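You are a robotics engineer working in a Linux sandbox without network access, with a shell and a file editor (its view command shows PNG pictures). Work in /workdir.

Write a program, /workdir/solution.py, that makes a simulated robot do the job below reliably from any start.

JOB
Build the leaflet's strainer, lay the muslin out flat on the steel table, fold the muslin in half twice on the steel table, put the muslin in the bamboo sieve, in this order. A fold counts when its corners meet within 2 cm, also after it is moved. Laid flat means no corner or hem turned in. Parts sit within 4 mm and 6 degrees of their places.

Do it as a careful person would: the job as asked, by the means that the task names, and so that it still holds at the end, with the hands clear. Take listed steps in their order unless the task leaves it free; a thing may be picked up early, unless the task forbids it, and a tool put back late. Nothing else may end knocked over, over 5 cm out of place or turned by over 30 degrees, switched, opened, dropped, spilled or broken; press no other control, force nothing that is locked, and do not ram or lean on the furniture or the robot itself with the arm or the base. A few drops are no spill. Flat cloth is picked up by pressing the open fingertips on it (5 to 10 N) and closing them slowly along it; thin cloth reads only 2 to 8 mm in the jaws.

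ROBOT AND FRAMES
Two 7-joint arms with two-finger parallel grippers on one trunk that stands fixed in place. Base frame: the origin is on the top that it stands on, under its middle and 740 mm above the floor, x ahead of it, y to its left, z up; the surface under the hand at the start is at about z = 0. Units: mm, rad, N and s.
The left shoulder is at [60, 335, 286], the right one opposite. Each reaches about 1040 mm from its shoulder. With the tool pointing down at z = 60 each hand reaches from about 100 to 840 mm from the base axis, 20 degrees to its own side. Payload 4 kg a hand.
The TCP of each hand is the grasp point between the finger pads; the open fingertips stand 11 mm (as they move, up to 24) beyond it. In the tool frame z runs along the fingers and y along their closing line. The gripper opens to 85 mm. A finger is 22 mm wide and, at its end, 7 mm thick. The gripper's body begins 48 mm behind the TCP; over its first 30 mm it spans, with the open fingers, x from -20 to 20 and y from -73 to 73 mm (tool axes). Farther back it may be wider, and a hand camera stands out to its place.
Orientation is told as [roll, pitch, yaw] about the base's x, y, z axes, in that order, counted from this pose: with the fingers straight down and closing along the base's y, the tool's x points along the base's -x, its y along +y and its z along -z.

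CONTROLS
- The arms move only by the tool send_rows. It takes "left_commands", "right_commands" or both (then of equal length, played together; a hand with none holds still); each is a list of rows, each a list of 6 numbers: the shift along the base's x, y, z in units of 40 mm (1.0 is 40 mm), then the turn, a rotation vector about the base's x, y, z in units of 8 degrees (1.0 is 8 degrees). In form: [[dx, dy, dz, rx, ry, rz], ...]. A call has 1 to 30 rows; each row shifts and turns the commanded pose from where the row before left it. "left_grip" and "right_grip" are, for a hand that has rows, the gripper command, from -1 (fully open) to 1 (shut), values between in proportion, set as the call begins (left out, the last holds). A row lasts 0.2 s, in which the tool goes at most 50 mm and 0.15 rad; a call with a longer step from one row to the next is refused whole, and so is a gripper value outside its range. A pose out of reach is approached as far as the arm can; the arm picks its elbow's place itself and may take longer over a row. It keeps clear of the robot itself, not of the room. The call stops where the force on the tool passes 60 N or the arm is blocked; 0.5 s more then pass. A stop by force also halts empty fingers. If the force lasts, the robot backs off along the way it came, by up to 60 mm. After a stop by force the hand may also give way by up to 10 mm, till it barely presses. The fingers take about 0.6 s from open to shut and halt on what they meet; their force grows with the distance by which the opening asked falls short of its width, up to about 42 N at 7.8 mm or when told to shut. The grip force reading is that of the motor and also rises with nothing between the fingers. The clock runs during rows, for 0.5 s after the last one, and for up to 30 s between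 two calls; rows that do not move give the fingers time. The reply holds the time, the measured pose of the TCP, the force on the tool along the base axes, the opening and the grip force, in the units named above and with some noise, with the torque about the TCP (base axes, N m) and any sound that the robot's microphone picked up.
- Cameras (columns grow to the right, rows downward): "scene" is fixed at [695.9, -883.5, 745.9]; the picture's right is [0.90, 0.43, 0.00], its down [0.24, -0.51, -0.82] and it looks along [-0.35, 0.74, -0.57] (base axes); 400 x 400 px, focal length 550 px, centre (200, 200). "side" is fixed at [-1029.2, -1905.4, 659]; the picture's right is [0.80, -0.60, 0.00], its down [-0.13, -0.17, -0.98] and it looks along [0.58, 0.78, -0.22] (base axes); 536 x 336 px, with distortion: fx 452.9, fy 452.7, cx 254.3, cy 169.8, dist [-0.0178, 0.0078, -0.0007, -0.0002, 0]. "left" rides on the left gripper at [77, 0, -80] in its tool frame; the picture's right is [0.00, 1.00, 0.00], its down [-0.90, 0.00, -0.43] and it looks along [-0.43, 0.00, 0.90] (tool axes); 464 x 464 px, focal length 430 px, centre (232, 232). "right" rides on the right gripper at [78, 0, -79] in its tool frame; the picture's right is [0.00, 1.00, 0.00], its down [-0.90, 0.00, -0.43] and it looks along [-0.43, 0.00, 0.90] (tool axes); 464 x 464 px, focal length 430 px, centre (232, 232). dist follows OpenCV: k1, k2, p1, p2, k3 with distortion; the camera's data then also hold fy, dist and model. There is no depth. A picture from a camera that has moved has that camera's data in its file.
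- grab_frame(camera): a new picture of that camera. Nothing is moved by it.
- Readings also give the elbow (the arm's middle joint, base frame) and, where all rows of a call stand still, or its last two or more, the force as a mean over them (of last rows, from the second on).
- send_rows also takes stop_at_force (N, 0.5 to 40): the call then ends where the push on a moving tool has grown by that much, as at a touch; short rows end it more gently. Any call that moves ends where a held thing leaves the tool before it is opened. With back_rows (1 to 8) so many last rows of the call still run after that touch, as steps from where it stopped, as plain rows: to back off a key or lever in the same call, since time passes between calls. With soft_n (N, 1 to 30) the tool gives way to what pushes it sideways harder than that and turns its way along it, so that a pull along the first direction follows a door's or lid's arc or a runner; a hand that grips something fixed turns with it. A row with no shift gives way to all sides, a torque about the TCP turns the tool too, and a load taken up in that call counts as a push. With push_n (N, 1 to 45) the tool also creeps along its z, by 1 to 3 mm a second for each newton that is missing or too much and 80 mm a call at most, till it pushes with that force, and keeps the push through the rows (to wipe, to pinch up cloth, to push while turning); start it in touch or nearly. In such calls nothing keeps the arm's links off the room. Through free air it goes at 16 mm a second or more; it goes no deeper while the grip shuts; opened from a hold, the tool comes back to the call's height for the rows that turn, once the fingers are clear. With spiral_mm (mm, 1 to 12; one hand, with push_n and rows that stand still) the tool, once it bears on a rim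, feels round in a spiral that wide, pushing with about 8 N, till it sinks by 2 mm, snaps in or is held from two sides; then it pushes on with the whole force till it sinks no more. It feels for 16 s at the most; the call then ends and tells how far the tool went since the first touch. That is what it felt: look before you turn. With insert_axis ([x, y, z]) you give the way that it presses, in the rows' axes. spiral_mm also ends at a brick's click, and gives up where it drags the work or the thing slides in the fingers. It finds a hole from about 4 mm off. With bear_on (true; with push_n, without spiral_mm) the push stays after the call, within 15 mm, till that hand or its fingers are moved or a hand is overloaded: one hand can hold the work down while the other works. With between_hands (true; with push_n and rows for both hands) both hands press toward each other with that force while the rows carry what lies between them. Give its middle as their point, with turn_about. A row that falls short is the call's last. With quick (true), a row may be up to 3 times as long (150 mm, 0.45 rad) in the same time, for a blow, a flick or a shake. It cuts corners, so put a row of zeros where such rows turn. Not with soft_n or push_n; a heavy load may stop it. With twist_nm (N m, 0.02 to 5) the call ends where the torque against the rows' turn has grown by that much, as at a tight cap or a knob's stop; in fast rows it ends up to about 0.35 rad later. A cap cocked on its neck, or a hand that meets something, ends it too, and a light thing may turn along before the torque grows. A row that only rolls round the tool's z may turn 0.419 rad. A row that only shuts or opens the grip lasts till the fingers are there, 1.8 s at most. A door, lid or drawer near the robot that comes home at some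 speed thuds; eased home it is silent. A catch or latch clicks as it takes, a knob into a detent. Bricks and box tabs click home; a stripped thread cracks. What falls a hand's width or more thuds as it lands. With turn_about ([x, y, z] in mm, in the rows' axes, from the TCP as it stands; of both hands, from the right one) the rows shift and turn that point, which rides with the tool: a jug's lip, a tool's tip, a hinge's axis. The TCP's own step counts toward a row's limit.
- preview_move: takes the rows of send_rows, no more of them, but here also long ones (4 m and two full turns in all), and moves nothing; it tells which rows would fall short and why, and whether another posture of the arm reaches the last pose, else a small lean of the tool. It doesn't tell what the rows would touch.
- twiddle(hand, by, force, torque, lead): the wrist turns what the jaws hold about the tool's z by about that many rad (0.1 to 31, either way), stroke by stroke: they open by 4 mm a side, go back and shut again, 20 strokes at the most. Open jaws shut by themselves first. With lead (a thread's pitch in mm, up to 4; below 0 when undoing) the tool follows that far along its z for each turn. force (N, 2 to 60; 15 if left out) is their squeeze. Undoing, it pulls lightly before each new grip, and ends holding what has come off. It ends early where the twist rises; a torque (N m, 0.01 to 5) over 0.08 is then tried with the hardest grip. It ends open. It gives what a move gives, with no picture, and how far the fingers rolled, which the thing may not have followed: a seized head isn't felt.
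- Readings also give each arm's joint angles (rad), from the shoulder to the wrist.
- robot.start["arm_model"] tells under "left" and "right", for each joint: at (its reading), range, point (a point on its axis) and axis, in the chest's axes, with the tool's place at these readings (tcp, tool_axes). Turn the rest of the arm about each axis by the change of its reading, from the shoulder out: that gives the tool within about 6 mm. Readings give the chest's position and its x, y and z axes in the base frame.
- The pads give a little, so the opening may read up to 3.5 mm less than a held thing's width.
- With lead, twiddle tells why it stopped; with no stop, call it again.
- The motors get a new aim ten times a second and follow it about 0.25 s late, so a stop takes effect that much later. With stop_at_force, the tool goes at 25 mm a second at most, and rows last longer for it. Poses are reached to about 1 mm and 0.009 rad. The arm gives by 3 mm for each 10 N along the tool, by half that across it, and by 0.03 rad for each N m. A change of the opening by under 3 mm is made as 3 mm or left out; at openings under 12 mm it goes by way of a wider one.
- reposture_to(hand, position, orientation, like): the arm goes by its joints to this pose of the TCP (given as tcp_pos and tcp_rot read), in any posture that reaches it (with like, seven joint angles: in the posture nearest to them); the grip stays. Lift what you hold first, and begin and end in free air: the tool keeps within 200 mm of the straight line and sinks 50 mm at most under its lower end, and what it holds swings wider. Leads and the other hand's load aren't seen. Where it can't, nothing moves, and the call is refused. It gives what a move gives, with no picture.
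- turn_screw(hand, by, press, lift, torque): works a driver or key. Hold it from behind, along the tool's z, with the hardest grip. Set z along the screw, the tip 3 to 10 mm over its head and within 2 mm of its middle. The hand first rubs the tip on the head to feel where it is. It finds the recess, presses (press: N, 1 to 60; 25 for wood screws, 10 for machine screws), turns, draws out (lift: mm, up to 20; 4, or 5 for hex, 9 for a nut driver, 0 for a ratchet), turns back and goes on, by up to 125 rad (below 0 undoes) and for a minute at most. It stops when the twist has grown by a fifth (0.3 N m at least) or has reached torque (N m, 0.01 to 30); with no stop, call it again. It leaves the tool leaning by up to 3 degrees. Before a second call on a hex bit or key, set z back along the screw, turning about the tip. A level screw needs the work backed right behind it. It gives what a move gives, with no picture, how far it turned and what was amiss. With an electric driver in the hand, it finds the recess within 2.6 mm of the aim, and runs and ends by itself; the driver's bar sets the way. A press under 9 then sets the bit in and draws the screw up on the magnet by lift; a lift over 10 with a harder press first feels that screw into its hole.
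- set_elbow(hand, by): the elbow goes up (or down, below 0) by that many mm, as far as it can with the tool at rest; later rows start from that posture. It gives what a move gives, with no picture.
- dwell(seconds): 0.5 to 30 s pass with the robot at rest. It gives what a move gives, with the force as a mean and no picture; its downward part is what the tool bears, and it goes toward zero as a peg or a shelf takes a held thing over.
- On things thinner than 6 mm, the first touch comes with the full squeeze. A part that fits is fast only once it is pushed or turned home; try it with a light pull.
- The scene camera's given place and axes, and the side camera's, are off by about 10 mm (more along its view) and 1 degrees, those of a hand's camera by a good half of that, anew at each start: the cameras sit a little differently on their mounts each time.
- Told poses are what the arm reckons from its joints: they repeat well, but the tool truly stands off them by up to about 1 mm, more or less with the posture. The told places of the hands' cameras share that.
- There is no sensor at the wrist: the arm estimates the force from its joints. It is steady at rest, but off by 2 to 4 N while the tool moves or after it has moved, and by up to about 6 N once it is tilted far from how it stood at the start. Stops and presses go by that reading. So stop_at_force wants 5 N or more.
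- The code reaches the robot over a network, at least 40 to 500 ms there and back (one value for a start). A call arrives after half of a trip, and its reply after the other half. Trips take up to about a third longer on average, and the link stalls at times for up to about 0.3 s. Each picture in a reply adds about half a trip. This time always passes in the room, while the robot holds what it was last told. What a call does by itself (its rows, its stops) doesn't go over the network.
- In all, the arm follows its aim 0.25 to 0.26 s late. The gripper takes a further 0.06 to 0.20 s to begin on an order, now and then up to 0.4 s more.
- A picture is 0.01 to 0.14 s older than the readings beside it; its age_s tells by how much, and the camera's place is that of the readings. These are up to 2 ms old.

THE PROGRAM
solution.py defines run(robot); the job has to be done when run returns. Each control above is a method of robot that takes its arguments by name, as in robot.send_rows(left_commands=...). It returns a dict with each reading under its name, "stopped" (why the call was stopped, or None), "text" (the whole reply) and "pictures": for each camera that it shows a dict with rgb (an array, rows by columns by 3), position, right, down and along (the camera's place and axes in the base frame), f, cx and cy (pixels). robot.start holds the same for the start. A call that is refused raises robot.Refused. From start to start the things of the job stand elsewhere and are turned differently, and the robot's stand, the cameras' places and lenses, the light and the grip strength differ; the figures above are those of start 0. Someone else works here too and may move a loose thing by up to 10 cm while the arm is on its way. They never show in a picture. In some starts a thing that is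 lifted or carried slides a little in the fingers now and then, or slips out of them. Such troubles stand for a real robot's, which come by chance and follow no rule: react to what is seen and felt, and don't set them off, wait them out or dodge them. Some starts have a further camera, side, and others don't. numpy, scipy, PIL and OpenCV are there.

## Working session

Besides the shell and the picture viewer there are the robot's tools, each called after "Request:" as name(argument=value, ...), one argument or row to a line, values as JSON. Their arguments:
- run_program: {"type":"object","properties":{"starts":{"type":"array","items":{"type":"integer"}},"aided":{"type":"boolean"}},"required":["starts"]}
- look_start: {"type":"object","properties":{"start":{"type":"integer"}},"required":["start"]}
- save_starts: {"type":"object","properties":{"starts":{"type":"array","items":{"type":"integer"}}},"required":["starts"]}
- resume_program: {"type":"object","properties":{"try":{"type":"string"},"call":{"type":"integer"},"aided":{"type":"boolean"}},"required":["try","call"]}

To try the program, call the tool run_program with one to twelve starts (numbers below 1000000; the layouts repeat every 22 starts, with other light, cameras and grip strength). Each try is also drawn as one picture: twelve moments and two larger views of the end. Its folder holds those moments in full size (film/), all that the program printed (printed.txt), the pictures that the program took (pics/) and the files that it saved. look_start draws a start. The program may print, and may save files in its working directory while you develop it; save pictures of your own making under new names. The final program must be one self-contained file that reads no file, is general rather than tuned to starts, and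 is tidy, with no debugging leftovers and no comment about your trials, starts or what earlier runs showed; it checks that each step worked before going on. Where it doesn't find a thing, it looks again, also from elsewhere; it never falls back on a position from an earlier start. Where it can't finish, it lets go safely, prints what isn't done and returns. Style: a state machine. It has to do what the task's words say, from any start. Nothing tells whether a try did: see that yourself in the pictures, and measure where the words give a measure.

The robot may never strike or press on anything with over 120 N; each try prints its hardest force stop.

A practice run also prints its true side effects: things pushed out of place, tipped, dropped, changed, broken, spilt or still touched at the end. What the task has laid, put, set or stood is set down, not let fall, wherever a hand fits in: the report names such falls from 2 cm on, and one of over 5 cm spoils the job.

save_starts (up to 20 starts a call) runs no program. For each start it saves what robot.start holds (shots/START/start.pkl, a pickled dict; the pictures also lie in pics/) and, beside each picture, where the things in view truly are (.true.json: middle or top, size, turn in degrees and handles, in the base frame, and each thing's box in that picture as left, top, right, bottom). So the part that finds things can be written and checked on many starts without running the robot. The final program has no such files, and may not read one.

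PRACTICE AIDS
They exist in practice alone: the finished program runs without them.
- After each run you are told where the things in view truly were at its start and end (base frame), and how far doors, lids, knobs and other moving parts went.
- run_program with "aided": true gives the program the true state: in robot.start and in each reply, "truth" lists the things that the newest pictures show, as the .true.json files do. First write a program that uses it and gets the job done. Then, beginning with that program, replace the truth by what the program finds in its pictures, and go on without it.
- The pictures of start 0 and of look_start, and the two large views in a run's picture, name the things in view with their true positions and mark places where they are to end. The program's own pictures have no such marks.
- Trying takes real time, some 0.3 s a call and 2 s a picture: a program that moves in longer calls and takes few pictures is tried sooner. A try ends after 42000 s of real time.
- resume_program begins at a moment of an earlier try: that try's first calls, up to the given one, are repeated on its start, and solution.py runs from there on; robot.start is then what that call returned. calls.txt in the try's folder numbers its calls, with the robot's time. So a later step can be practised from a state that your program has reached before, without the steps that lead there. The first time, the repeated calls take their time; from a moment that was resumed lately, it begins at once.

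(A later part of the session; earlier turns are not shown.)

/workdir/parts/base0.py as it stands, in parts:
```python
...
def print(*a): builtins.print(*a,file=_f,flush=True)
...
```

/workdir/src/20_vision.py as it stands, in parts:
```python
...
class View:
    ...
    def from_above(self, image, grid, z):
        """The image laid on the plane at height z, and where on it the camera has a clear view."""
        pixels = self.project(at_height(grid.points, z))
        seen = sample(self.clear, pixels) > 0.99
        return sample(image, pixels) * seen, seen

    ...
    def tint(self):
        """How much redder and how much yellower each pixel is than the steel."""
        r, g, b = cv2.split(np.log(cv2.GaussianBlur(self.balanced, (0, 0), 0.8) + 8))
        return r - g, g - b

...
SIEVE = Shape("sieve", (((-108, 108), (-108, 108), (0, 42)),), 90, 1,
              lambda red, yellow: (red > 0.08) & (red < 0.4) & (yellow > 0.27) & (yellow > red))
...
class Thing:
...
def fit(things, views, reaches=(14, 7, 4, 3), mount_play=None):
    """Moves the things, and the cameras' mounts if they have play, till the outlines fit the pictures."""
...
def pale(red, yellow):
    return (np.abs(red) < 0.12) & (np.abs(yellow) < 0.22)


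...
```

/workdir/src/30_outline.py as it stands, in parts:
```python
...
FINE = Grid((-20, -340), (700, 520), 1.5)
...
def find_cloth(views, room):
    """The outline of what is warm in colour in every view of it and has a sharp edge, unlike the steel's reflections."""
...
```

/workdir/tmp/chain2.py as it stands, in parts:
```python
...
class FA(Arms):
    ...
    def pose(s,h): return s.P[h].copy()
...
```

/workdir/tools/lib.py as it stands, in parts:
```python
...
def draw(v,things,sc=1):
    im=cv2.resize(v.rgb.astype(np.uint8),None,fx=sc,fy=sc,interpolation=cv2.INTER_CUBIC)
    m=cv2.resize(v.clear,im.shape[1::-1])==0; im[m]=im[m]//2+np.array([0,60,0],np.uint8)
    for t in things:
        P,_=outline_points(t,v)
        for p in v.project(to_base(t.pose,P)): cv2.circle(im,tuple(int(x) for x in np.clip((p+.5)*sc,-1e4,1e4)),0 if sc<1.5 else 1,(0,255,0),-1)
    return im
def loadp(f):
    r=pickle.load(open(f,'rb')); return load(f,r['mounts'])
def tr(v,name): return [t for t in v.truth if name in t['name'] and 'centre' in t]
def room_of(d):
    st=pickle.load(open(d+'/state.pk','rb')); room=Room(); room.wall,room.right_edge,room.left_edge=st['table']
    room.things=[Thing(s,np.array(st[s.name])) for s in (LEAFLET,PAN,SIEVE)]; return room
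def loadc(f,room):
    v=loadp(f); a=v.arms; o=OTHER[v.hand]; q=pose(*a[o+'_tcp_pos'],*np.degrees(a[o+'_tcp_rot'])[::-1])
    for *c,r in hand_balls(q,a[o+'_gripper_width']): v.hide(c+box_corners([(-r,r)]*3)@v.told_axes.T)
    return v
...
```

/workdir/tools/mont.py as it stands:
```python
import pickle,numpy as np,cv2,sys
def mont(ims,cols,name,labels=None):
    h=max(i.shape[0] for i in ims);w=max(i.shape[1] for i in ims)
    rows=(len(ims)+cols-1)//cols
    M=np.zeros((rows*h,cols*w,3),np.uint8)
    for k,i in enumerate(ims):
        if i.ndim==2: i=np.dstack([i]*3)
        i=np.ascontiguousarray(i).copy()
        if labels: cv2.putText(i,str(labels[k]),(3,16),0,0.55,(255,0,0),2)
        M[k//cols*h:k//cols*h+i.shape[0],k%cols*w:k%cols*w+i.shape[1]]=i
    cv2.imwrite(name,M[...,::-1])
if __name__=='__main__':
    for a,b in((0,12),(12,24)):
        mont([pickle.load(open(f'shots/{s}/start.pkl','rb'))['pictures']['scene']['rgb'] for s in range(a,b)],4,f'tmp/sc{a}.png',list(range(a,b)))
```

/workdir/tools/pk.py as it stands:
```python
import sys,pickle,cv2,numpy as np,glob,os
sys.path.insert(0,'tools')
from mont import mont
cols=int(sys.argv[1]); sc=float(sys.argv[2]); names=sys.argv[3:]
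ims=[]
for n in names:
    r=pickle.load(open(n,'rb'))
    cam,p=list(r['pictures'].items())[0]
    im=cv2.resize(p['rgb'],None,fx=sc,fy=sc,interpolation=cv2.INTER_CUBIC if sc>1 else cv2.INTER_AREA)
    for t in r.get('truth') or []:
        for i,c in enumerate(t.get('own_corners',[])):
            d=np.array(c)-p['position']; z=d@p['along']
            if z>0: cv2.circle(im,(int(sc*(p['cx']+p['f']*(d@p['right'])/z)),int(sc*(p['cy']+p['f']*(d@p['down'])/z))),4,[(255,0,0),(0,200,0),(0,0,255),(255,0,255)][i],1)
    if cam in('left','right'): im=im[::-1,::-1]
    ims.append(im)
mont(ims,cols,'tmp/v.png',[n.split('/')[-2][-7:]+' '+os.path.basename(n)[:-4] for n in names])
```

```bash
cd /workdir && cat src/40_motion.py
```

```text
# ---------------------------------------------------------------- room and reach

SHOULDER = {hand: np.array([60.0, 335.0 * SIDE[hand], 286.0]) for hand in HANDS}
UPPER_ARM, FOREARM, HAND_LENGTH = 421, 314, 310
WIDE_OPEN, PINCH_OPENING = 85, 36
FINGERTIPS = 24   # how far the shut fingertips stand beyond the grasp point
PARKED = {"left": pose(400, 420, 320, 150), "right": pose(400, -440, 320, 210)}
ASIDE = pose(300, -640, 420, 150)   # the right hand's place while the left one is over the pan


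def holding(tip):
    """The hand's pose in which its fingertips have this pose, with their lowest edge at its height."""
    edge = np.abs(axes_of(tip)[2, :2]) @ [11, 8]
    return pose(*to_base(tip, [0, 0, FINGERTIPS]) + [0, 0, edge], *tip[3:])


def tip_of(p):
    """The other way round."""
    return 2 * p - holding(p)


def fingertips(p):
    return to_base(p, [0, 0, -FINGERTIPS])[:2]


def hand_balls(p, opening):
    """Balls (x, y, z, radius) that fill a hand, its camera and its wrist."""
    finger = opening / 2
    balls = [(-78, 0, 100, 20), (45, 0, 105, 24), (0, 0, 125, 40), (0, 0, 175, 38), (0, 0, 225, 38),
             (0, 0, 275, 48), (0, 0, 310, 55)]
    for side in (-1, 1):
        balls += [(-55, 28 * side, 155, 26), (0, 48 * side, 72, 22), (0, (finger + 18) * side, 32, 17),
                  (0, (finger + 2) * side, -6, 10)]
    balls = np.array(balls, float)
    return np.column_stack([to_base(p, balls[:, :3]), balls[:, 3]])


def gap(balls, others):
    return (length(balls[:, None, :3] - others[:, :3]) - balls[:, None, 3] - others[:, 3]).min()


def wrist_of(hand, p):
    """Where the wrist is, from the shoulder."""
    return to_base(p, [0, 0, HAND_LENGTH]) - SHOULDER[hand]


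def unwound(hand, p):
    """The pose with its yaw counted within the one turn that the wrist can make."""
    bearing = heading(wrist_of(hand, p))
    return pose(*p[:3], bearing + (p[3] - bearing) % 360, *p[4:])


def forearm_to(wrist):
    """The forearm's direction, with the elbow up."""
    reach = length(wrist)
    bend = np.clip((FOREARM ** 2 + reach ** 2 - UPPER_ARM ** 2) / (2 * FOREARM * reach), -1, 1)
    slope = np.arcsin(wrist[2] / reach) - np.arccos(bend)
    return np.append(unit(wrist[:2]) * np.cos(slope), np.sin(slope))


def arm_balls(hand, p, opening):
    """Balls that fill an arm and its hand, with room for the elbow to drift."""
    wrist = wrist_of(hand, p)
    elbow = wrist - FOREARM * forearm_to(wrist)
    points = np.vstack([between(wrist, elbow, 4), between(elbow, 0.5 * elbow, 2)])
    return np.vstack([hand_balls(p, opening), np.column_stack([points + SHOULDER[hand], (60, 66, 72, 76, 62, 55)])])


def strain(hand, p):
    """0 where the arm takes this pose with ease, 1 or more at its limits."""
    wrist = wrist_of(hand, p)
    reach, out = length(wrist), length(wrist[:2])
    kink = np.degrees(np.arccos(np.clip(-forearm_to(wrist) @ axes_of(p)[:, 2], -1, 1)))
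    twist = abs(p[3] - heading(wrist) - 180)
    return max(0.0, (300 - reach) / 45, (reach - 680) / 42, (270 - out) / 110, (kink - 95) / 20,
               (twist - 140) / 30, (abs(heading(wrist)) - 80) / 30)


class Room:
    """What the hands have to keep clear of."""

    POSTS = ((0, 0, 62, 120), (0, 0, 35, 800), (60, 330, 50, 340), (60, -330, 50, 340))  # x, y, radius, height

    def __init__(self):
        self.wall, self.right_edge, self.left_edge = np.inf, -np.inf, np.inf
        self.things = []

    def without(self, *shapes):
        room = copy.copy(self)
        room.things = [thing for thing in self.things if thing.shape not in shapes]
        return room

    def distances(self, points, ignore=()):
        """From each point to the nearest obstacle other than the table top."""
        nearest = self.wall - points[:, 0]
        for x, y, radius, height in self.POSTS:
            nearest = np.minimum(nearest, np.maximum(length(points[:, :2] - [x, y]) - radius, points[:, 2] - height))
        for thing in self.things:
            if thing not in ignore:
                local = to_local(thing.pose, points)
                for low, high in np.transpose(thing.shape.boxes, (0, 2, 1)):
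                    beyond = np.maximum(low - local, local - high)
                    nearest = np.minimum(nearest, length(np.maximum(beyond, 0)) + np.minimum(beyond.max(axis=1), 0))
        return nearest

    def solids(self):
        """The corners of everything that may block a view."""
        ring = direction(np.arange(0, 360, 30)).T
        posts = [np.vstack([at_height([x, y] + radius * ring, z) for z in (0, min(height, 340))])
                 for x, y, radius, height in self.POSTS]
        return posts + [thing.solids(4)[0] if thing.shape is LEAFLET else np.vstack(thing.solids(4)) for thing in self.things]

    def clearance(self, balls, ignore=()):
        return (self.distances(balls[:, :3], ignore) - balls[:, 3]).min()


def awkwardness(room, poses, ignore=()):
    """Near 0 where the hands take these poses with ease and in the clear, over 1 at the limit."""
    cost, bodies = 0.0, []
    for hand, p in poses.items():
        balls = arm_balls(hand, p, PINCH_OPENING)
        radii = balls[:, 3]
        off_table = np.where(radii > 10, np.maximum(balls[:, 2], balls[:, 1] - room.left_edge), np.inf)
        free = np.minimum(room.distances(balls[:, :3], ignore), off_table) - radii
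        cost += strain(hand, p) ** 4 + 7 * max(0, 1 - (free / np.clip(1.3 * radii - 5, 12, 32)).min()) ** 2
        bodies.append(balls)
    if len(poses) > 1:
        crossed = (poses["right"] - poses["left"])[1]
        cost += (max(0, 35 - gap(*bodies)) / 18) ** 2 + (max(0, crossed) / 200) ** 2
    return cost


def find_way(start, goal, clear, moving):
    """Waypoints for a pair of hands: straight, else over the top, else where branches from both ends meet."""
    if clear(start, goal):
        return [goal]
    trees = [[start]], [[goal]]
    for rise in (0, 70, 150):
        up, over = start.copy(), goal.copy()
        up[:, 2] = over[:, 2] = np.maximum(start, goal)[:, 2] + rise * moving[:, 0]
        if clear(start, up) and clear(goal, over):
            if clear(up, over):
                return [up, over, goal]
            trees[0].append([start, up])
            trees[1].append([goal, over])
    chance = np.random.default_rng(0)
    for k in range(2500):
        near, far = trees[k % 2], trees[1 - k % 2]
        branch = near[int(len(near) * chance.random() ** 2)]
        stride = chance.normal(size=(2, 6)) * pose(70, 70, 60, 25) * chance.random()
        node = branch[-1] + chance.random((2, 6)) ** 3 * (far[0][0] - branch[-1]) + moving * stride
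        if clear(branch[-1], node):
            near.append(branch + [node])
            other = min(far, key=lambda other: length(other[-1] - node).sum() * (1 + chance.random()))
            if clear(node, other[-1]):
                way, kept = (near[-1] + other[::-1])[::1 - 2 * (k % 2)], [0]
                while kept[-1] < len(way) - 1:
                    reached = (j for j in range(len(way) - 1, kept[-1] + 1, -1) if clear(way[kept[-1]], way[j]))
                    kept.append(next(reached, kept[-1] + 1))
                return [way[j] for j in kept[1:]]
    return None


def eye_pose(target, distance, yaw, tilt=0.0):
    """The hand's pose in which its camera looks at the target, so far tilted from straight down."""
    p = pose(yaw=yaw, pitch=25.5 - tilt)
    p[:3] = to_base(pose(*target, yaw, -tilt), [0, 0, distance]) - axes_of(p) @ [-77, 0, 80]
    return p


# ---------------------------------------------------------------- the arms

class Slipped(Setback):
    """What a hand held has left it."""


class Arms:
    def __init__(self, robot, room):
        self.robot, self.room = robot, room
        self.readings = robot.start
        self.mounts = {hand: pose() for hand in HANDS}
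        self.casts = {}
        self.last_yaw = {hand: 180.0 for hand in HANDS}

    def pose(self, hand):
        roll, pitch, yaw = np.degrees(self.readings[hand + "_tcp_rot"])
        yaw = self.last_yaw[hand] + wrap(yaw - self.last_yaw[hand])
        return pose(*self.readings[hand + "_tcp_pos"], yaw, pitch, roll)

    def opening(self, hand):
        return self.readings[hand + "_gripper_width"]

    def force(self, hand):
        return np.array(self.readings[hand + "_contact_force"], float)

    def balls(self, hand):
        return hand_balls(self.pose(hand), self.opening(hand))

    def play(self, paths, grips=None, despite_slips=False, **options):
        """Takes the hands through their poses, one a row. Tells whether a touch ended it early."""
        options.update({hand + "_grip": 1 - 2 * opening / WIDE_OPEN for hand, opening in (grips or {}).items()})
        done, aims = 0, {hand: self.pose(hand) for hand in paths}
        while done < max(map(len, paths.values())):
            commands = {}
            for hand, path in paths.items():
                poses = np.vstack([aims[hand], path[done:done + 30]])
                turns = Rotation.from_matrix([axes_of(b) @ axes_of(a).T for a, b in zip(poses, poses[1:])])
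                rows = np.hstack([np.diff(poses[:, :3], axis=0) / 40, turns.as_rotvec(degrees=True) / 8])
                commands[hand + "_commands"], aims[hand] = rows.tolist(), poses[-1]
            self.readings = self.robot.send_rows(**commands, **options)
            stopped = self.readings["stopped"]
            row = re.search(r"stopped in row (\d+)", self.readings["text"])
            done += int(row[1]) if row else 30
            self.last_yaw.update({hand: path[:done][-1][YAW] for hand, path in paths.items()})
            if stopped and "left the tool" in stopped:
                if not despite_slips:
                    raise Slipped(stopped)
                aims = {hand: self.pose(hand) for hand in paths}
                paths = {hand: [*between(aims[hand], path[:done][-1], 3), *path[done:]] for hand, path in paths.items()}
                done = 0
            elif stopped:
                if "near the other arm" in stopped or not options.keys() & {"stop_at_force", "spiral_mm"}:
                    raise Setback(stopped)
                return True
        return False

    def move(self, routes, step=45.0, grips=None, rest=1, **options):
        """Moves each hand in straight lines through its pose or poses, `step` mm a row."""
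        routes = {hand: np.vstack([self.pose(hand), route]) for hand, route in routes.items()}
        paths = {hand: [] for hand in routes}
        for k in range(1, max(map(len, routes.values()))):
            legs = {hand: route[[min(k - 1, len(route) - 1), min(k, len(route) - 1)]] for hand, route in routes.items()}
            count = max(max(length((b - a)[:3]) / step, length((b - a)[3:]) / max(7.5, step / 6)) for a, b in legs.values())
            for hand, (a, b) in legs.items():
                paths[hand].extend(between(a, b, int(count) + 1))
        return self.play({hand: path + path[-1:] * rest for hand, path in paths.items()}, grips, **options)

    def shift(self, hands, by, **options):
        return self.move({hand: self.pose(hand) + pose(*by) for hand in hands}, **options)

    def grip(self, hands, opening, **options):
        self.shift(hands, (0, 0, 0), grips={hand: opening for hand in hands}, **{"rest": 0, **options})

    def route(self, goals, opening=None, load=None, ignore=()):
        """For each of these hands, the poses by which it gets to its goal in the clear, with the balls of its load."""
        start = np.array([self.pose(hand) for hand in HANDS])
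        goal = np.array([goals.get(hand, p) for hand, p in zip(HANDS, start)])

        def trouble(pair):
            bodies, values = [], []
            for hand, p in zip(HANDS, pair):
                balls = arm_balls(hand, p, opening if hand in goals and opening else self.opening(hand))
                if hand in goals and load is not None:
                    balls = np.vstack([balls, np.column_stack([to_base(p, load[:, :3]), load[:, 3]])])
                if hand in goals:
                    values += [15 - self.room.clearance(balls, ignore), 70 - (balls[:, 2] - balls[:, 3]).min(),
                               30 * (strain(hand, p) - 0.9)]
                bodies.append(balls)
            return np.array(values + [20 - gap(*bodies)])

        ends = [(end, np.maximum(trouble(end), 0) + 2) for end in (start, goal)]

        def limits(pair):
            """Only near its ends may the way be as tight as they are."""
            return np.max([tight if length((pair - end)[:, :3]).max() < 90 else np.minimum(tight, 10) for end, tight in ends], axis=0)

        def clear(a, b):
            pairs = between(a, b, int(length(b - a).max() / 20) + 1)
            return all((trouble(pair) < limits(pair)).all() for pair in itertools.chain(pairs[::-5], pairs))

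        way = find_way(start, goal, clear, np.array([[hand in goals] for hand in HANDS]))
        if way is None:
            raise Setback("there is no clear way for the hands")
        return {hand: [pair[HANDS.index(hand)] for pair in way] for hand in goals}

    def travel(self, goals, opening=None):
        """Takes empty hands through free air, and straightens an arm whose elbow has drifted on the way."""
        grips = None if opening is None else {hand: opening for hand in goals}
        self.move(self.route(goals, opening), grips=grips, rest=2)
        for hand, goal in goals.items():
            awry = abs(self.readings[hand + "_joint angles"][2]) > 0.9 or length(self.pose(hand) - goal) > 8
            balls = self.balls(hand)
            if awry and goal[2] > 200 and min(self.room.clearance(balls), gap(balls, self.balls(OTHER[hand]))) > 90:
                with suppress(self.robot.Refused):
                    self.reposture(hand, goal)
        self.check_arrival(goals)

    def check_arrival(self, goals, within=8):
        for hand, goal in goals.items():
            if length(self.pose(hand) - goal) > within:
                raise Setback(f"the {hand} hand fell short of its place")

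    def reposture(self, hand, p):
        """Goes to a pose in free air, with the elbow up and the wrist unwound."""
        bearing = heading(wrist_of(hand, p))
        like = [-SIDE[hand] * np.radians(bearing), 0.2, 0, 1.6, 0, 1.3, -SIDE[hand] * np.radians(p[3] - bearing - 180)]
        self.readings = self.robot.reposture_to(hand=hand, position=p[:3].tolist(), like=[float(v) for v in like],
                                                orientation=np.radians(wrap(p[:2:-1])).tolist())
        self.last_yaw[hand] = p[3]

    def park(self, *hands):
        away = {hand: PARKED[hand] for hand in hands if length(self.pose(hand) - PARKED[hand]) > 8}
        if away:
            self.travel(away)

    def drag(self, hand, path, opening):
        """Presses the fingertips on what lies under them in the first of these poses, and slides it through the others."""
        self.park(OTHER[hand])
        self.travel({hand: path[0] + pose(z=90)}, opening)
        self.move({hand: path[0] + pose(z=30)}, rest=0)
        self.move({hand: path[0] + pose(z=4)}, step=10, stop_at_force=9)
        self.shift([hand], (0, 0, 0), rest=6, push_n=7)
        self.move({hand: self.pose(hand) + np.subtract(path[1:], path[0])}, step=10, push_n=7, despite_slips=True)
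        self.shift([hand], (0, 0, 90), step=25, despite_slips=True)

    def settle(self):
        """Sets down whatever the hands hold, well within the table's edge, and takes them out of the way."""
        holders = [hand for hand in HANDS if 0.4 < self.opening(hand) < 22]
        if holders:
            inward = min(0, self.room.left_edge - 180 - max(self.pose(hand)[1] for hand in holders))
            self.shift(holders, (0, inward, 0), step=25, despite_slips=True)
            self.shift(holders, (0, 0, 28 - min(self.pose(hand)[2] for hand in holders)), step=10,
                       stop_at_force=9, despite_slips=True)
            self.grip(holders, PINCH_OPENING, rest=1)
        low = [hand for hand in HANDS if self.pose(hand)[2] < 200]
        if low:
            self.shift(low, (0, 0, 70), step=25)
        self.park(*HANDS)

    def viewpoint(self, hand, target, distance, yaws=range(0, 360, 30), tilts=(0, 12, 25)):
        """The easiest pose for looking at the target, from nearer if need be. The first of the tilts is preferred."""
        def cost(p):
            balls = hand_balls(p, WIDE_OPEN)
            tight = max(0, 30 - self.room.clearance(balls), 50 - gap(balls, self.balls(OTHER[hand])))
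            return (3 * strain(hand, p) ** 2 + tight / 10 + abs(p[3] - self.pose(hand)[3]) / 400
                    + abs(p[4] - poses[0][4]) / 60)

        for nearer in range(0, 121, 30):
            poses = [unwound(hand, eye_pose(target, distance - nearer, yaw, tilt)) for tilt in tilts for yaw in yaws]
            best = min(poses, key=cost)
            if strain(hand, best) < 0.85:
                break
        return best

    def look(self, hand):
        picture = self.robot.grab_frame(camera=hand)["pictures"][hand]
        view = View(picture, hand, self.mounts[hand], self.casts.get(hand))
        for box in finger_boxes(self.opening(hand)):
            view.hide(to_base(self.pose(hand), box_corners(box)))
        for *centre, radius in self.balls(OTHER[hand]):
            view.hide(centre + box_corners([(-radius, radius)] * 3) @ view.told_axes.T)
        return view

    def look_from(self, viewpoints):
        self.travel(viewpoints, WIDE_OPEN)
        return [self.look(hand) for hand in viewpoints]

    def look_at(self, hand, *where, **how):
        return self.look_from({hand: self.viewpoint(hand, *where, **how)})[0]
```

```bash
cd /workdir && ls runs | tail -14; grep -n "END\|STATE" runs/098_start231/log.txt | tail -8; grep -n -A6 "STATE STOW" runs/098_start227/log.txt | cut -c1-400 | head -30; python3 tools/pk.py 2 1 runs/098_start229/p097.pkl; ls runs/098_start229
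```

```text
097_start224
097_start225
098_start226
098_start227
098_start228
098_start229
098_start230
098_start231
098_start232
098_start233
098_start234
098_start235
098_start236
098_start237
130:[276 t643 r1773] STATE SQ6
135:[288 t663 r1815] STATE SQ16
140:[300 t683 r1876] STATE SQ26
145:[312 t707 r1955] STATE PRESS
150:[323 t732 r2030] STATE STOW
157:[351 t792 r2267] STATE VERIFY
159:[355 t806 r2276] END ((0.78), ([ -26.5,  -18.1,   26.2, -107.1])) [([[285, -241, 90], [288, -242, 90], [281, -246, 94], [291, -252, 96]], 119.0, 0.23, [3, 8, 9, 12, 12, 14])]
160:[355 t806 r2276] STATE RETRIEVE
161:[408 t955 r2320] STATE STOW
162-[408 t955 r2320] STOW [([180.,   0.,  90.]), ([225.4,   0. ,  38. ]), ([225.4,   0. ,  32. ]), ([225.4,   0. ,  31. ]), ([225.4,   0. ,  30. ]), ([225.4,   0. ,  27. ])]
163-[408 t955 r2320] SLIDE 0.0 [{'left': ([407.7, 308.5,  24. , 131.6,   0. ,   0. ])}, {'left': ([400. , 320. ,  24. , 131.6,   0. ,   0. ])}, {'left': ([400., 320.,  24., 180.,   0.,   0.])}, {'left': ([360. , 373.3,  24. , 180. ,   0. ,   0. ])}]
164-[420 t975 r2367] LOOK 4 0.05 [372.4 212.5  93.8 262.5] [163.1  52.8  15.9  14.9] [ 392.3 -113.5] [([[372, 482, -15], [358, 465, 17], [365, 467, 7], [336, 466, 17]], 26.0, 0.26, [12, 22, 28, 31, 39, 51])]
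165-[420 t975 r2367] slid [  32.3 -486.8]
166-[420 t975 r2367] SETBACK the muslin has not come to the table's edge
167-[421 t979 r2369] STATE VERIFY
calls.txt
film
film.png
log.txt
p004.pkl
p005.pkl
p007.pkl
p008.pkl
p010.pkl
p011.pkl
p013.pkl
p014.pkl
p017.pkl
p018.pkl
p022.pkl
p024.pkl
p026.pkl
p027.pkl
p029.pkl
p030.pkl
p033.pkl
p035.pkl
p037.pkl
p044.pkl
p052.pkl
p054.pkl
p056.pkl
p057.pkl
p059.pkl
p060.pkl
p063.pkl
p065.pkl
p067.pkl
p074.pkl
p084.pkl
p086.pkl
p088.pkl
p089.pkl
p091.pkl
p092.pkl
p095.pkl
p097.pkl
p101.pkl
p103.pkl
p105.pkl
p106.pkl
p108.pkl
p109.pkl
p112.pkl
p114.pkl
p118.pkl
p120.pkl
p122.pkl
p123.pkl
p125.pkl
p126.pkl
p129.pkl
p131.pkl
p136.pkl
p138.pkl
p140.pkl
p141.pkl
p143.pkl
p144.pkl
p147.pkl
p149.pkl
p153.pkl
p155.pkl
p157.pkl
p158.pkl
p160.pkl
p161.pkl
p164.pkl
p166.pkl
p171.pkl
p173.pkl
p175.pkl
p176.pkl
p178.pkl
p179.pkl
p182.pkl
p184.pkl
p188.pkl
p190.pkl
p192.pkl
p193.pkl
p195.pkl
p196.pkl
p199.pkl
p201.pkl
p205.pkl
p207.pkl
p209.pkl
p210.pkl
p212.pkl
p213.pkl
p216.pkl
p218.pkl
p223.pkl
p225.pkl
pics
printed.txt
solution.py
```

```bash
cd /workdir && cat tools/pk.py; cat tools/lib.py; ls runs/098_start231/p35*; ls runs/098_start227/p41* runs/098_start227/p420*; python3 tools/pk.py 3 1 runs/098_start229/p097.pkl runs/098_start229/p095.pkl runs/098_start231/p355.pkl runs/098_start227/p416.pkl runs/098_start227/p417.pkl runs/098_start227/p420.pkl
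```

```text
import sys,pickle,cv2,numpy as np,glob,os
sys.path.insert(0,'tools')
from mont import mont
cols=int(sys.argv[1]); sc=float(sys.argv[2]); names=sys.argv[3:]
ims=[]
for n in names:
    r=pickle.load(open(n,'rb'))
    cam,p=list(r['pictures'].items())[0]
    im=cv2.resize(p['rgb'],None,fx=sc,fy=sc,interpolation=cv2.INTER_CUBIC if sc>1 else cv2.INTER_AREA)
    for t in r.get('truth') or []:
        for i,c in enumerate(t.get('own_corners',[])):
            d=np.array(c)-p['position']; z=d@p['along']
            if z>0: cv2.circle(im,(int(sc*(p['cx']+p['f']*(d@p['right'])/z)),int(sc*(p['cy']+p['f']*(d@p['down'])/z))),4,[(255,0,0),(0,200,0),(0,0,255),(255,0,255)][i],1)
    if cam in('left','right'): im=im[::-1,::-1]
    ims.append(im)
mont(ims,cols,'tmp/v.png',[n.split('/')[-2][-7:]+' '+os.path.basename(n)[:-4] for n in names])
import glob,pickle,sys,time
sys.path.insert(0,'/workdir/tools')
from mont import mont
for f in sorted(glob.glob('/workdir/src/[1-8]*.py')): exec(compile(open(f).read(),f,'exec'))
np.set_printoptions(precision=1,suppress=True,linewidth=200)
def load(f,mounts):
    r=pickle.load(open(f,'rb')); h,p=list(r['pictures'].items())[0]; a=r['arms']
    v=View(p,h,mounts[h],r.get('casts',{}).get(h)); rr=np.degrees(a[h+'_tcp_rot']); q=pose(*a[h+'_tcp_pos'],*rr[::-1])
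    for b in finger_boxes(a[h+'_gripper_width']): v.hide(to_base(q,box_corners(b)))
    v.truth=r.get('truth'); v.arms=a
    return v
def draw(v,things,sc=1):
    im=cv2.resize(v.rgb.astype(np.uint8),None,fx=sc,fy=sc,interpolation=cv2.INTER_CUBIC)
    m=cv2.resize(v.clear,im.shape[1::-1])==0; im[m]=im[m]//2+np.array([0,60,0],np.uint8)
    for t in things:
        P,_=outline_points(t,v)
        for p in v.project(to_base(t.pose,P)): cv2.circle(im,tuple(int(x) for x in np.clip((p+.5)*sc,-1e4,1e4)),0 if sc<1.5 else 1,(0,255,0),-1)
    return im
def loadp(f):
    r=pickle.load(open(f,'rb')); return load(f,r['mounts'])
def tr(v,name): return [t for t in v.truth if name in t['name'] and 'centre' in t]
def room_of(d):
    st=pickle.load(open(d+'/state.pk','rb')); room=Room(); room.wall,room.right_edge,room.left_edge=st['table']
    room.things=[Thing(s,np.array(st[s.name])) for s in (LEAFLET,PAN,SIEVE)]; return room
def loadc(f,room):
    v=loadp(f); a=v.arms; o=OTHER[v.hand]; q=pose(*a[o+'_tcp_pos'],*np.degrees(a[o+'_tcp_rot'])[::-1])
    for *c,r in hand_balls(q,a[o+'_gripper_width']): v.hide(c+box_corners([(-r,r)]*3)@v.told_axes.T)
    return v
def ortho(views,o,c=None,half=260,cell=1.6):
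    c=np.round(o.middle if c is None else c); G=Grid(tuple(c-half),tuple(c+half),cell)
    ms=[(sample(v.balanced,v.project(at_height(G.points,2))),v.from_above(v.warmth,G,2)[1]) for v in views]
    im=ms[0][0]*0.5
    for a,s in ms[::-1]: im[s]=a[s]
    im=np.clip(im,0,255).astype(np.uint8); P=lambda p:tuple(np.round(G.pixel(p)).astype(int).tolist())
    if o is not None and cell>1.3:
        for p in o.points[::2]: cv2.circle(im,P(p),0,(0,255,0),-1)
        for p in o.hidden: cv2.circle(im,P(p),1,(255,128,0),-1)
        for t in o.tips: cv2.line(im,P(t.place),P(t.place+t.outward*(170-t.angle)/3),(255,255,0),1)
    for t in tr(views[0],'muslin') if views[0].truth else []:
        for i,q in enumerate(t.get('own_corners',[])): cv2.circle(im,P(q),4,[(255,0,0),(0,200,0),(0,0,255),(255,0,255)][i],1)
    return im[::-1,::-1].copy()
runs/098_start231/p355.pkl
runs/098_start227/p416.pkl
runs/098_start227/p417.pkl
runs/098_start227/p419.pkl
runs/098_start227/p420.pkl
```

View /workdir/tmp/v.png

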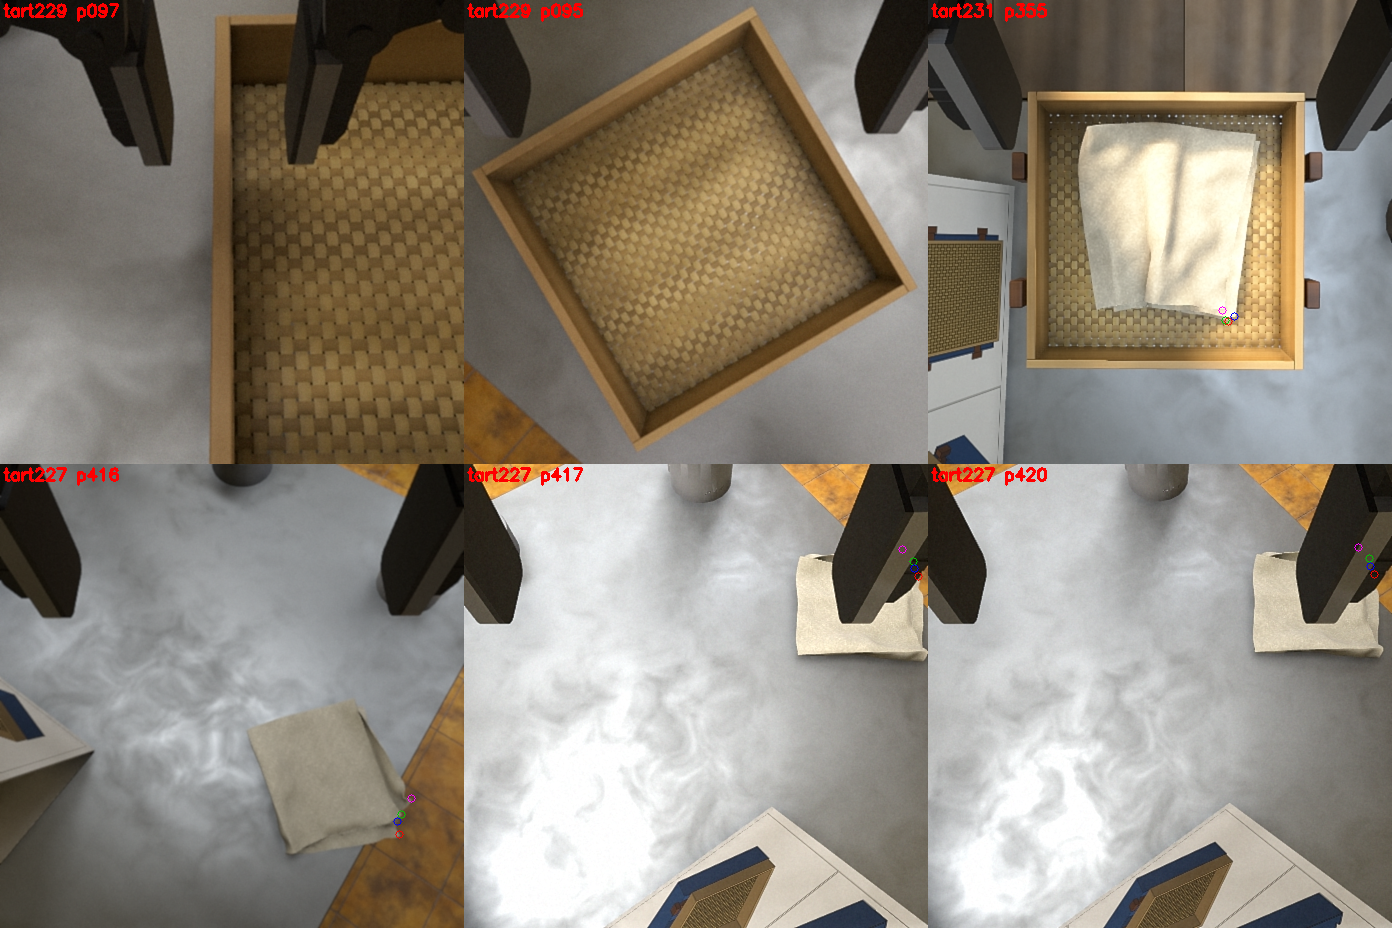

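```bash
cd /workdir && cat src/30_outline.py
```

```text
# ---------------------------------------------------------------- the muslin's outline

FINE = Grid((-20, -340), (700, 520), 1.5)


@dataclass
class Tip:
    """A place where the outline comes to a point."""
    place: np.ndarray
    outward: np.ndarray
    angle: float
    index: int


@dataclass
class Outline:
    points: np.ndarray        # 2 mm apart, anticlockwise
    hidden: np.ndarray = ()   # those of them beyond which no camera could see

    @cached_property
    def area(self):
        return cv2.contourArea(self.points)

    @cached_property
    def middle(self):
        moments = cv2.moments(self.points)
        return np.array([moments["m10"], moments["m01"]]) / moments["m00"]

    @cached_property
    def box(self):
        """The corners of the smallest rectangle round it, anticlockwise, with a long side first."""
        corners = cv2.boxPoints(cv2.minAreaRect(self.points)).astype(float)
        corners = corners[np.argsort(heading((corners - corners.mean(axis=0)).T))]
        return np.roll(corners, -length(np.diff(corners[:3], axis=0)).argmax(), axis=0)

    @cached_property
    def size(self):
        return length(np.diff(self.box[:3], axis=0))

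    @cached_property
    def corners(self):
        """Where the lines of its four sides meet, in the order of the box's corners."""
        lines = []
        for a, b in zip(self.box, np.roll(self.box, -1, axis=0)):
            along, inside = (self.points - a) @ (b - a) / length(b - a) ** 2, (self.points - self.middle) @ across(b - a)
            side = self.points[(np.abs(along - 0.5) < 0.38) & (inside < 0)]
            way, point = cv2.fitLine(side, cv2.DIST_HUBER, 0, 0.01, 0.01).reshape(2, 2)
            lines.append(np.cross([*point, 1], [*way, 0]))
        meetings = np.cross(np.roll(lines, 1, axis=0), lines)
        return meetings[:, :2] / meetings[:, 2:]

    @cached_property
    def sides(self):
        return length(np.roll(self.corners, -1, axis=0) - self.corners)

    @cached_property
    def extremes(self):
        """How far it reaches out at each corner, along both sides: hems may bow inward between these points."""
        axes, places = unit(np.diff(self.box[:3], axis=0)), []
        for corner in self.corners:
            ways, distances = axes * np.sign(axes @ (corner - self.middle))[:, None], length(self.points - corner)
            places.append((self.points[distances < distances.min() + 18] @ ways.T).max(axis=0) @ ways)
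        return np.array(places)

    @cached_property
    def dents(self):
        """How far the outline stays from each of its corners. A blunt tip counts for more."""
        short, blunt = (length(places[:, None] - self.points).min(axis=1) for places in (self.corners, self.extremes))
        return np.maximum(short, blunt + 5.5)

    @cached_property
    def tips(self):
        behind, ahead = (unit(sum(np.roll(self.points, way * k, axis=0) - self.points for k in range(8, 22)))
                         for way in (1, -1))
        angles = (heading(behind.T) - heading(ahead.T)) % 360
        sharpest = np.min([np.roll(angles, k) for k in range(-11, 12)], axis=0)
        return [Tip(self.points[k].astype(float), -unit(behind[k] + ahead[k]), angles[k], k)
                for k in np.flatnonzero((angles == sharpest) & (angles < 155))]

    def stretch(self, first, second):
        """The outline's points from one tip on to another."""
        return np.roll(self.points, -first.index, axis=0)[:(second.index - first.index) % len(self.points) + 1]


def rim_of(mask, grid):
    """Evenly spaced points round the mask's largest patch."""
    rim = max(cv2.findContours(mask, cv2.RETR_EXTERNAL, cv2.CHAIN_APPROX_NONE)[0], key=len)[:, 0]
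    points = gaussian_filter1d(grid.place(rim), 1.2, axis=0, mode="wrap")
    run = np.cumsum(length(points - np.roll(points, 1, axis=0)))
    return np.float32(np.column_stack([np.interp(np.arange(0, run[-1], 2), run, v, period=run[-1]) for v in points.T]))


def find_cloth(views, room):
    """The outline of what is warm in colour in every view of it and has a sharp edge, unlike the steel's reflections."""
    x, y = FINE.points.transpose(2, 0, 1)
    on_table = (x < room.wall - 10) & (y < room.left_edge - 6)
    maps, proofs = [], 0
    for view in views:
        for solid in room.solids():
            view.hide(solid)
        glare = cv2.GaussianBlur(view.rgb[..., 0], (0, 0), 0.8) > 246
        maps.append(view.from_above(np.maximum(view.warmth, np.where(glare, 0.06, -1)), FINE, 2))
        proofs = proofs + view.from_above(2 - glare, FINE, 2)[0]
    seen = on_table & (proofs > 1.5)
    warmth = np.min([np.where(clear, warm, 1) for warm, clear in maps], axis=0) * seen
    disc = cv2.getStructuringElement(cv2.MORPH_ELLIPSE, (9, 9))
    smooth = cv2.GaussianBlur(warmth, (0, 0), 1)
    contrast = np.max([cv2.morphologyEx(cv2.GaussianBlur(warm, (0, 0), 1), cv2.MORPH_GRADIENT, disc)
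                       * cv2.erode(np.uint8(clear), disc, iterations=2) for warm, clear in maps], axis=0)
    best, core = 3.0, None
    for level in np.arange(0.015, 0.061, 0.005):
        patches = cv2.morphologyEx(np.uint8((smooth > level) & (smooth < 0.13)), cv2.MORPH_OPEN, np.ones((3, 3)))
        for rim in cv2.findContours(patches, cv2.RETR_EXTERNAL, cv2.CHAIN_APPROX_NONE)[0]:
            score = (np.minimum(contrast[rim[:, 0, 1], rim[:, 0, 0]], 0.06) - 0.025).sum()
            if score > best and cv2.contourArea(rim) * FINE.cell ** 2 > 2500:
                best, core = score, cv2.fillPoly(np.zeros_like(patches), [rim], 1)
    if core is None:
        return None
    high, low = cv2.dilate(smooth, disc), cv2.erode(smooth, disc)
    edge = (2 * warmth > high + low) & (high - low > 0.025)
    points = rim_of((cv2.dilate(core, disc) & edge) | cv2.erode(core, np.ones((3, 3))), FINE)
    hidden = sample(cv2.erode(np.uint8(seen), disc), FINE.pixel(points)[None])[0] < 0.5
    return Outline(points, points[hidden])


def find_cloth_in(sieve, view):
    """The outline of what covers the sieve, as far as its rim, or None."""
    grid = Grid(tuple(sieve.pose[:2] - 130), tuple(sieve.pose[:2] + 130), 1.5)
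    within = np.abs(to_local(sieve.pose, at_height(grid.points, sieve.pose[2]))).max(axis=-1) < 113
    cloth = within & (view.from_above(pale(*view.tint), grid, sieve.pose[2] + 8)[0] > 0.5)
    cloth = cv2.morphologyEx(np.uint8(cloth), cv2.MORPH_OPEN, np.ones((5, 5)))
    return Outline(rim_of(cloth, grid)) if cloth.sum() * grid.cell ** 2 > 2500 else None


def sharp_edges(view, grid):
    """The points of the grid that lie on a long, sharp edge. The steel's reflections are blurred."""
    light = sample(np.sqrt(view.balanced) @ [2, 0, -1], view.project(at_height(grid.points, 0)))
    fine, coarse = (np.hypot(*np.gradient(cv2.GaussianBlur(light, (0, 0), width))) for width in (1.3, 4))
    _, labels, stats, _ = cv2.connectedComponentsWithStats(np.uint8(fine - coarse > 0.09))
    return grid.points[(labels > 0) & (stats[labels, cv2.CC_STAT_AREA] > 60)]


def hem_beyond(view, point, outward, reach):
    """How far beyond the point the outermost sharp edge lies in a close view, or None."""
    steps = np.arange(-reach, reach, 0.3)
    lines = point + steps[:, None] * outward + np.arange(-8.5, 9, 0.5)[:, None, None] * across(outward)
    pixels = view.project(at_height(lines, 2))
    colours = sample(np.sqrt(view.balanced), pixels).reshape(7, 5, -1, 3).mean(axis=1)
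    colours += 2 * (colours - colours.mean(axis=2, keepdims=True))
    fine, coarse = (gaussian_filter1d(colours, width, axis=1, order=1) for width in (2, 9))
    visible = cv2.erode(sample(view.clear, pixels), np.ones((1, 15))).reshape(7, 5, -1).min(axis=1) > 0.99
    found = []
    for sharpness in (length(fine) - length(coarse)) * visible:
        peaks, _ = find_peaks(sharpness, height=max(0.15, 0.2 * sharpness.max()))
        found.extend(steps[peaks[-1:]])
    if len(found) > 3 and np.sort(np.abs(found - np.median(found)))[3] < 3:
        return np.median(found)
    return None
```

```bash
cd /workdir && cat src/20_vision.py | sed -n 1,215p
```

```text
# ---------------------------------------------------------------- pictures

@dataclass(frozen=True)
class Grid:
    """A map of the table top: rows run along x, columns along y."""
    low: tuple
    high: tuple
    cell: float

    @cached_property
    def points(self):
        spans = [np.arange(a, b, self.cell) for a, b in zip(self.low, self.high)]
        return np.stack(np.meshgrid(*spans, indexing="ij"), axis=-1)

    def pixel(self, points):
        return ((np.asarray(points)[..., :2] - self.low) / self.cell)[..., ::-1]

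    def place(self, pixels):
        return np.asarray(pixels)[..., ::-1] * self.cell + self.low


ROOM = Grid((-100, -620), (800, 700), 3.0)


def sample(image, pixels):
    """The image's values at an array (n, m, 2) of pixels, and 0 outside it."""
    pixels = np.clip(pixels, -1e4, 1e4).astype(np.float32)
    return cv2.remap(image.astype(np.float32), pixels[..., 0], pixels[..., 1], cv2.INTER_LINEAR)


class View:
    """A hand camera's picture, with that camera's mounting error and, once known, its colour cast."""

    def __init__(self, picture, hand, mount, cast=None):
        self.hand, self.mount, self.known_cast = hand, mount, cast
        self.rgb = np.asarray(picture["rgb"], np.float32)
        self.told_place = np.array(picture["position"], float)
        self.told_axes = np.array([picture["right"], picture["down"], picture["along"]], float).T
        self.focal, self.centre = picture["f"], np.array([picture["cx"], picture["cy"]]) - 0.5
        self.clear = np.zeros(self.rgb.shape[:2], np.uint8)
        self.clear[2:-2, 2:-2] = 1

    def camera(self, mount=None):
        mount = self.mount if mount is None else mount
        return self.told_place + self.told_axes @ mount[:3], self.told_axes @ axes_of(mount)

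    def project(self, points, mount=None):
        place, axes = self.camera(mount)
        local = (np.asarray(points) - place) @ axes
        return self.centre + self.focal * local[..., :2] / np.maximum(local[..., 2:], 1.0)

    def rays(self, pixels):
        return unit(at_height((np.asarray(pixels) - self.centre) / self.focal, 1.0) @ self.camera()[1].T)

    def hide(self, points):
        """Leaves out what a solid with these corners covers."""
        place, axes = self.camera()
        ahead = points[(points - place) @ axes[:, 2] > 15]
        if len(ahead) > 2:
            cv2.fillConvexPoly(self.clear, cv2.convexHull(self.project(ahead).astype(np.int32)), 0)

    def without(self, things):
        """A copy of the view that leaves these things out."""
        view = copy.copy(self)
        view.clear = self.clear.copy()
        for thing in things:
            for solid in thing.solids():
                view.hide(solid)
        return view

    def from_above(self, image, grid, z):
        """The image laid on the plane at height z, and where on it the camera has a clear view."""
        pixels = self.project(at_height(grid.points, z))
        seen = sample(self.clear, pixels) > 0.99
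        return sample(image, pixels) * seen, seen

    @cached_property
    def cast(self):
        """The steel's colour in this picture."""
        logs = np.log(cv2.GaussianBlur(self.rgb, (0, 0), 1.0) + 1)
        red, yellow = logs[..., 0] - logs[..., 1], logs[..., 1] - logs[..., 2]
        grey = (self.clear > 0) & (logs[..., 1] > 4) & (self.rgb.max(axis=2) < 245)
        counts, reds, yellows = np.histogram2d(red[grey], yellow[grey], 50, [(-0.2, 0.14), (-0.26, 0.14)])
        i, j = np.unravel_index(cv2.GaussianBlur(counts, (0, 0), 2).argmax(), counts.shape)
        return np.exp([reds[i:i + 2].mean(), 0, -yellows[j:j + 2].mean()])

    @cached_property
    def balanced(self):
        """The picture, coloured so that the steel is grey."""
        return self.rgb / np.float32(self.cast if self.known_cast is None else self.known_cast)

    @cached_property
    def tint(self):
        """How much redder and how much yellower each pixel is than the steel."""
        r, g, b = cv2.split(np.log(cv2.GaussianBlur(self.balanced, (0, 0), 0.8) + 8))
        return r - g, g - b

    @cached_property
    def warmth(self):
        """Red against blue, little changed by shade."""
        r, _, b = cv2.split(cv2.GaussianBlur(self.balanced, (0, 0), 0.6))
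        return (r - b) / (r + b + 250)


def finger_boxes(opening):
    """The room that the two fingers take, in the hand's frame."""
    return [((-15, 15), ((opening / 2 - 3) * side, (opening / 2 + thickness) * side), (opening / 7 + low, 45))
            for side in (-1, 1) for thickness, low in ((20, -27), (45, 0))]


# ---------------------------------------------------------------- rigid parts

@dataclass(frozen=True)
class Shape:
    name: str
    boxes: tuple               # each as its spans along x, y and z
    period: float              # the turn after which it looks the same
    warm: int = 1              # 1 where it is redder than the steel, -1 where it is bluer
    coloured: Callable = None  # tells from a pixel's tint whether it may be of this part
    bevel: float = 0.0

    @cached_property
    def size(self):
        return np.ptp(np.vstack([box_corners(box) for box in self.boxes]), axis=0)


def batten(bar_y, bar_z, half_width, height, bevel=1.6):
    """A bar with a block at each end."""
    blocks = [(x, (-half_width, half_width), (0.5, height)) for x in ((121, 133.5), (-133.5, -121))]
    return Shape("batten", (((-121, 121), bar_y, bar_z), *blocks), 180, 1,
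                 lambda red, yellow: (red > 0.2) & (yellow < red + 0.06), bevel)


PAN = Shape("pan", (((-120, 120), (-95, 95), (0, 75)),), 180, -1,
            lambda red, yellow: red + yellow < -0.35)
SIEVE = Shape("sieve", (((-108, 108), (-108, 108), (0, 42)),), 90, 1,
              lambda red, yellow: (red > 0.08) & (red < 0.4) & (yellow > 0.27) & (yellow > red))
BATTEN = batten((-7.5, 7.5), (0.5, 17), 11.5, 25)
BATTEN_ON_ITS_SIDE = batten((-12.5, 4.5), (4, 19), 12.5, 23)  # with its underside towards -y
BATTEN_OVERTURNED = batten((-7.5, 7.5), (8, 25), 11.5, 25)
BATTEN_ASLANT = batten((-10, 10), (2, 22), 14, 26, 9)          # half rolled over in a notch
LEAFLET = Shape("leaflet", (((0, 8), (-210, 210), (0, 297)), ((0, 165), (-160, 160), (90, 200))), 360)
LEAFLET_LEAN, LEAFLET_DEPTH = 26, 200

ON_A_TOP = pose(300, 300, 0.01, 60, 0.01, 0.01)     # how far a fit may change each part of a pose
ANYHOW = pose(30, 30, 10, 15, 5, 0.01)
LEANING = pose(60, 60, 30, 30, 20, 0.01)
MOUNT_PLAY = pose(6, 6, 8, 0.7, 0.7, 0.7)
AIM_PLAY = pose(0.01, 0.01, 0.01, 0.01, 0.2, 0.2)


@dataclass(eq=False)
class Thing:
    shape: Shape
    pose: np.ndarray
    play: np.ndarray = field(default_factory=ON_A_TOP.copy)
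    seen: float = 0.0   # how much of its outline was in view: 1 is once round
    match: float = 0.0  # the share of that which lay on an edge in the picture

    @property
    def found(self):
        return self.seen > 0.45 and self.match > 0.52

    def solids(self, margin=0.0):
        return [to_base(self.pose, box_corners(np.array(box) + [-margin, margin])) for box in self.shape.boxes]


def outline_points(thing, view):
    """Points of the thing's silhouette in its own frame, and their outward normals in the picture."""
    cuts = np.multiply.outer(1 - np.eye(3), [1, -1]) * thing.shape.bevel
    corners = [np.unique(np.vstack([box_corners(box + cut) for cut in cuts]), axis=0) for box in thing.shape.boxes]
    pixels = [view.project(to_base(thing.pose, c)).astype(np.float32) for c in corners]
    hulls = [cv2.convexHull(p, returnPoints=False)[:, 0] for p in pixels]
    points, normals = [], []
    for k, hull in enumerate(hulls):
        others = [pixels[j][hulls[j]] for j in range(len(hulls)) if j != k]
        for a, b in zip(hull, np.roll(hull, -1)):
            edge = corners[k][b] - corners[k][a]
            count = int(min(length(edge) / 3, length(pixels[k][b] - pixels[k][a]) / 2.5))
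            along = corners[k][a] + np.outer((np.arange(count) + 1) / (count + 1), edge)
            normal = -across(unit(pixels[k][b] - pixels[k][a]))
            for point, pixel in zip(along, view.project(to_base(thing.pose, along))):
                if all(cv2.pointPolygonTest(other, tuple(pixel), True) < -2 for other in others):
                    points.append(point)
                    normals.append(normal)
    return np.reshape(points, (-1, 3)), np.reshape(normals, (-1, 2))


def find_edges(thing, view, reach):
    """Pairs the silhouette's points with the colour edges found within `reach` pixels of them."""
    points, normals = outline_points(thing, view)
    if not len(points):
        return points, normals, normals, 0.0, 0.0
    steps = np.arange(-reach - 1, reach + 1.01, 0.25)
    places = to_base(thing.pose, points)
    pixels = view.project(places)
    strides = normals * np.maximum(1, 330 / length(places - view.told_place))[:, None]
    lines = pixels[:, None] + steps[:, None] * strides[:, None]
    visible = sample(view.clear, lines).min(axis=1) > 0.99
    profile = sample(view.warmth, lines) * thing.shape.warm
    drop = profile[:, :-8] - profile[:, 8:]
    peak = (drop * (1 - 0.4 * np.abs(steps[4:-4]) / reach)).argmax(axis=1)
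    height = drop[np.arange(len(drop)), peak]
    near = np.abs(np.arange(drop.shape[1]) - peak[:, None]) <= 8
    weights = np.maximum(drop - 0.5 * height[:, None], 0) * near + 1e-12
    offsets = weights @ steps[4:-4] / weights.sum(axis=1)
    good = visible & (height > 0.014)
    found = pixels + offsets[:, None] * strides
    return points[good], normals[good], found[good], visible.mean(), (good & (np.abs(offsets) < 1.6)).mean()


def fit(things, views, reaches=(14, 7, 4, 3), mount_play=None):
    """Moves the things, and the cameras' mounts if they have play, till the outlines fit the pictures."""
```

```bash
cd /workdir && cat > tmp/d1.py <<'E'
exec(open('tools/lib.py').read())
v=loadp('runs/098_start229/p097.pkl'); t=tr(v,'sieve')[0]; print(t)
S=Thing(SIEVE,pose(*t['centre'][:2],0,t['yaw']),pose(4,4,.01,2,.01,.01)); a=draw(v,[S]); fit([S],[v],(6,4,3)); print(S.pose,S.seen,S.match); b=draw(v,[S])
v=loadp('runs/098_start231/p355.pkl'); room=room_of('runs/098_start231')
c=np.uint8(255*np.dstack([pale(*v.tint)]*3))
d=np.uint8(np.clip(np.dstack([v.tint[0]*300,v.tint[1]*300,v.tint[-1]*300]),0,255))
room=room_of('runs/098_start227'); vs=[loadc(f'runs/098_start227/p{n}.pkl',room) for n in (416,417,419,420)]
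o=find_cloth(vs[:2],room); print(o and (o.area,o.middle))
e,f=[np.uint8(np.clip(np.dstack([u.from_above(u.warmth,FINE,2)[0]*2000]*2+[u.from_above(u.warmth,FINE,2)[1]*100]),0,255)) for u in vs[:2]]
mont([a,b,c,d,cv2.resize(e,(464,464)),cv2.resize(f,(464,464))],3,'tmp/v.png')
E
python3 tmp/d1.py; grep -n "examine\|close up" runs/098_start229/log.txt | cut -c1-150 | head -8
```

```text
{'name': 'sieve batten', 'centre': [341.0, -424.0, 79.0], 'size': [267.0, 24.0, 26.0], 'yaw': 0.0, 'tilt': 0, 'foot_top_z': [66.0, 92.0]}
[ 341. -424.    0.    0.    0.    0.] 0.0 0.0
(22321.623095503543, array([362.3, 367.7]))
11:[35 t86 r88] examine [455.9 385.7 236.3 272.2 227.4] [([466.0, 250.0, 13.0], -90.0, 0), ([602.0, 236.0, 13.0], 137.0, 0)]
12:[37 t93 r93] close up 0.68 0.89
19:[65 t154 r155] examine [475.9 379.6 312.9 308.8 209.6] [([341.0, -424.0, 79.0], 0.0, 0), ([602.0, 236.0, 13.0], 137.0, 0)]
20:[67 t158 r158] close up 0.75 1.0
28:[95 t221 r219] examine [378.7] [([341.0, -424.0, 79.0], 0.0, 0), ([341.0, -313.0, 79.0], 180.0, 0)]
29:[97 t227 r224] close up 0.28 0.2
35:[112 t254 r247] examine [382.5] [([341.0, -424.0, 79.0], 0.0, 0), ([341.0, -313.0, 79.0], 180.0, 0)]
36:[114 t261 r252] close up 0.28 0.2
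```

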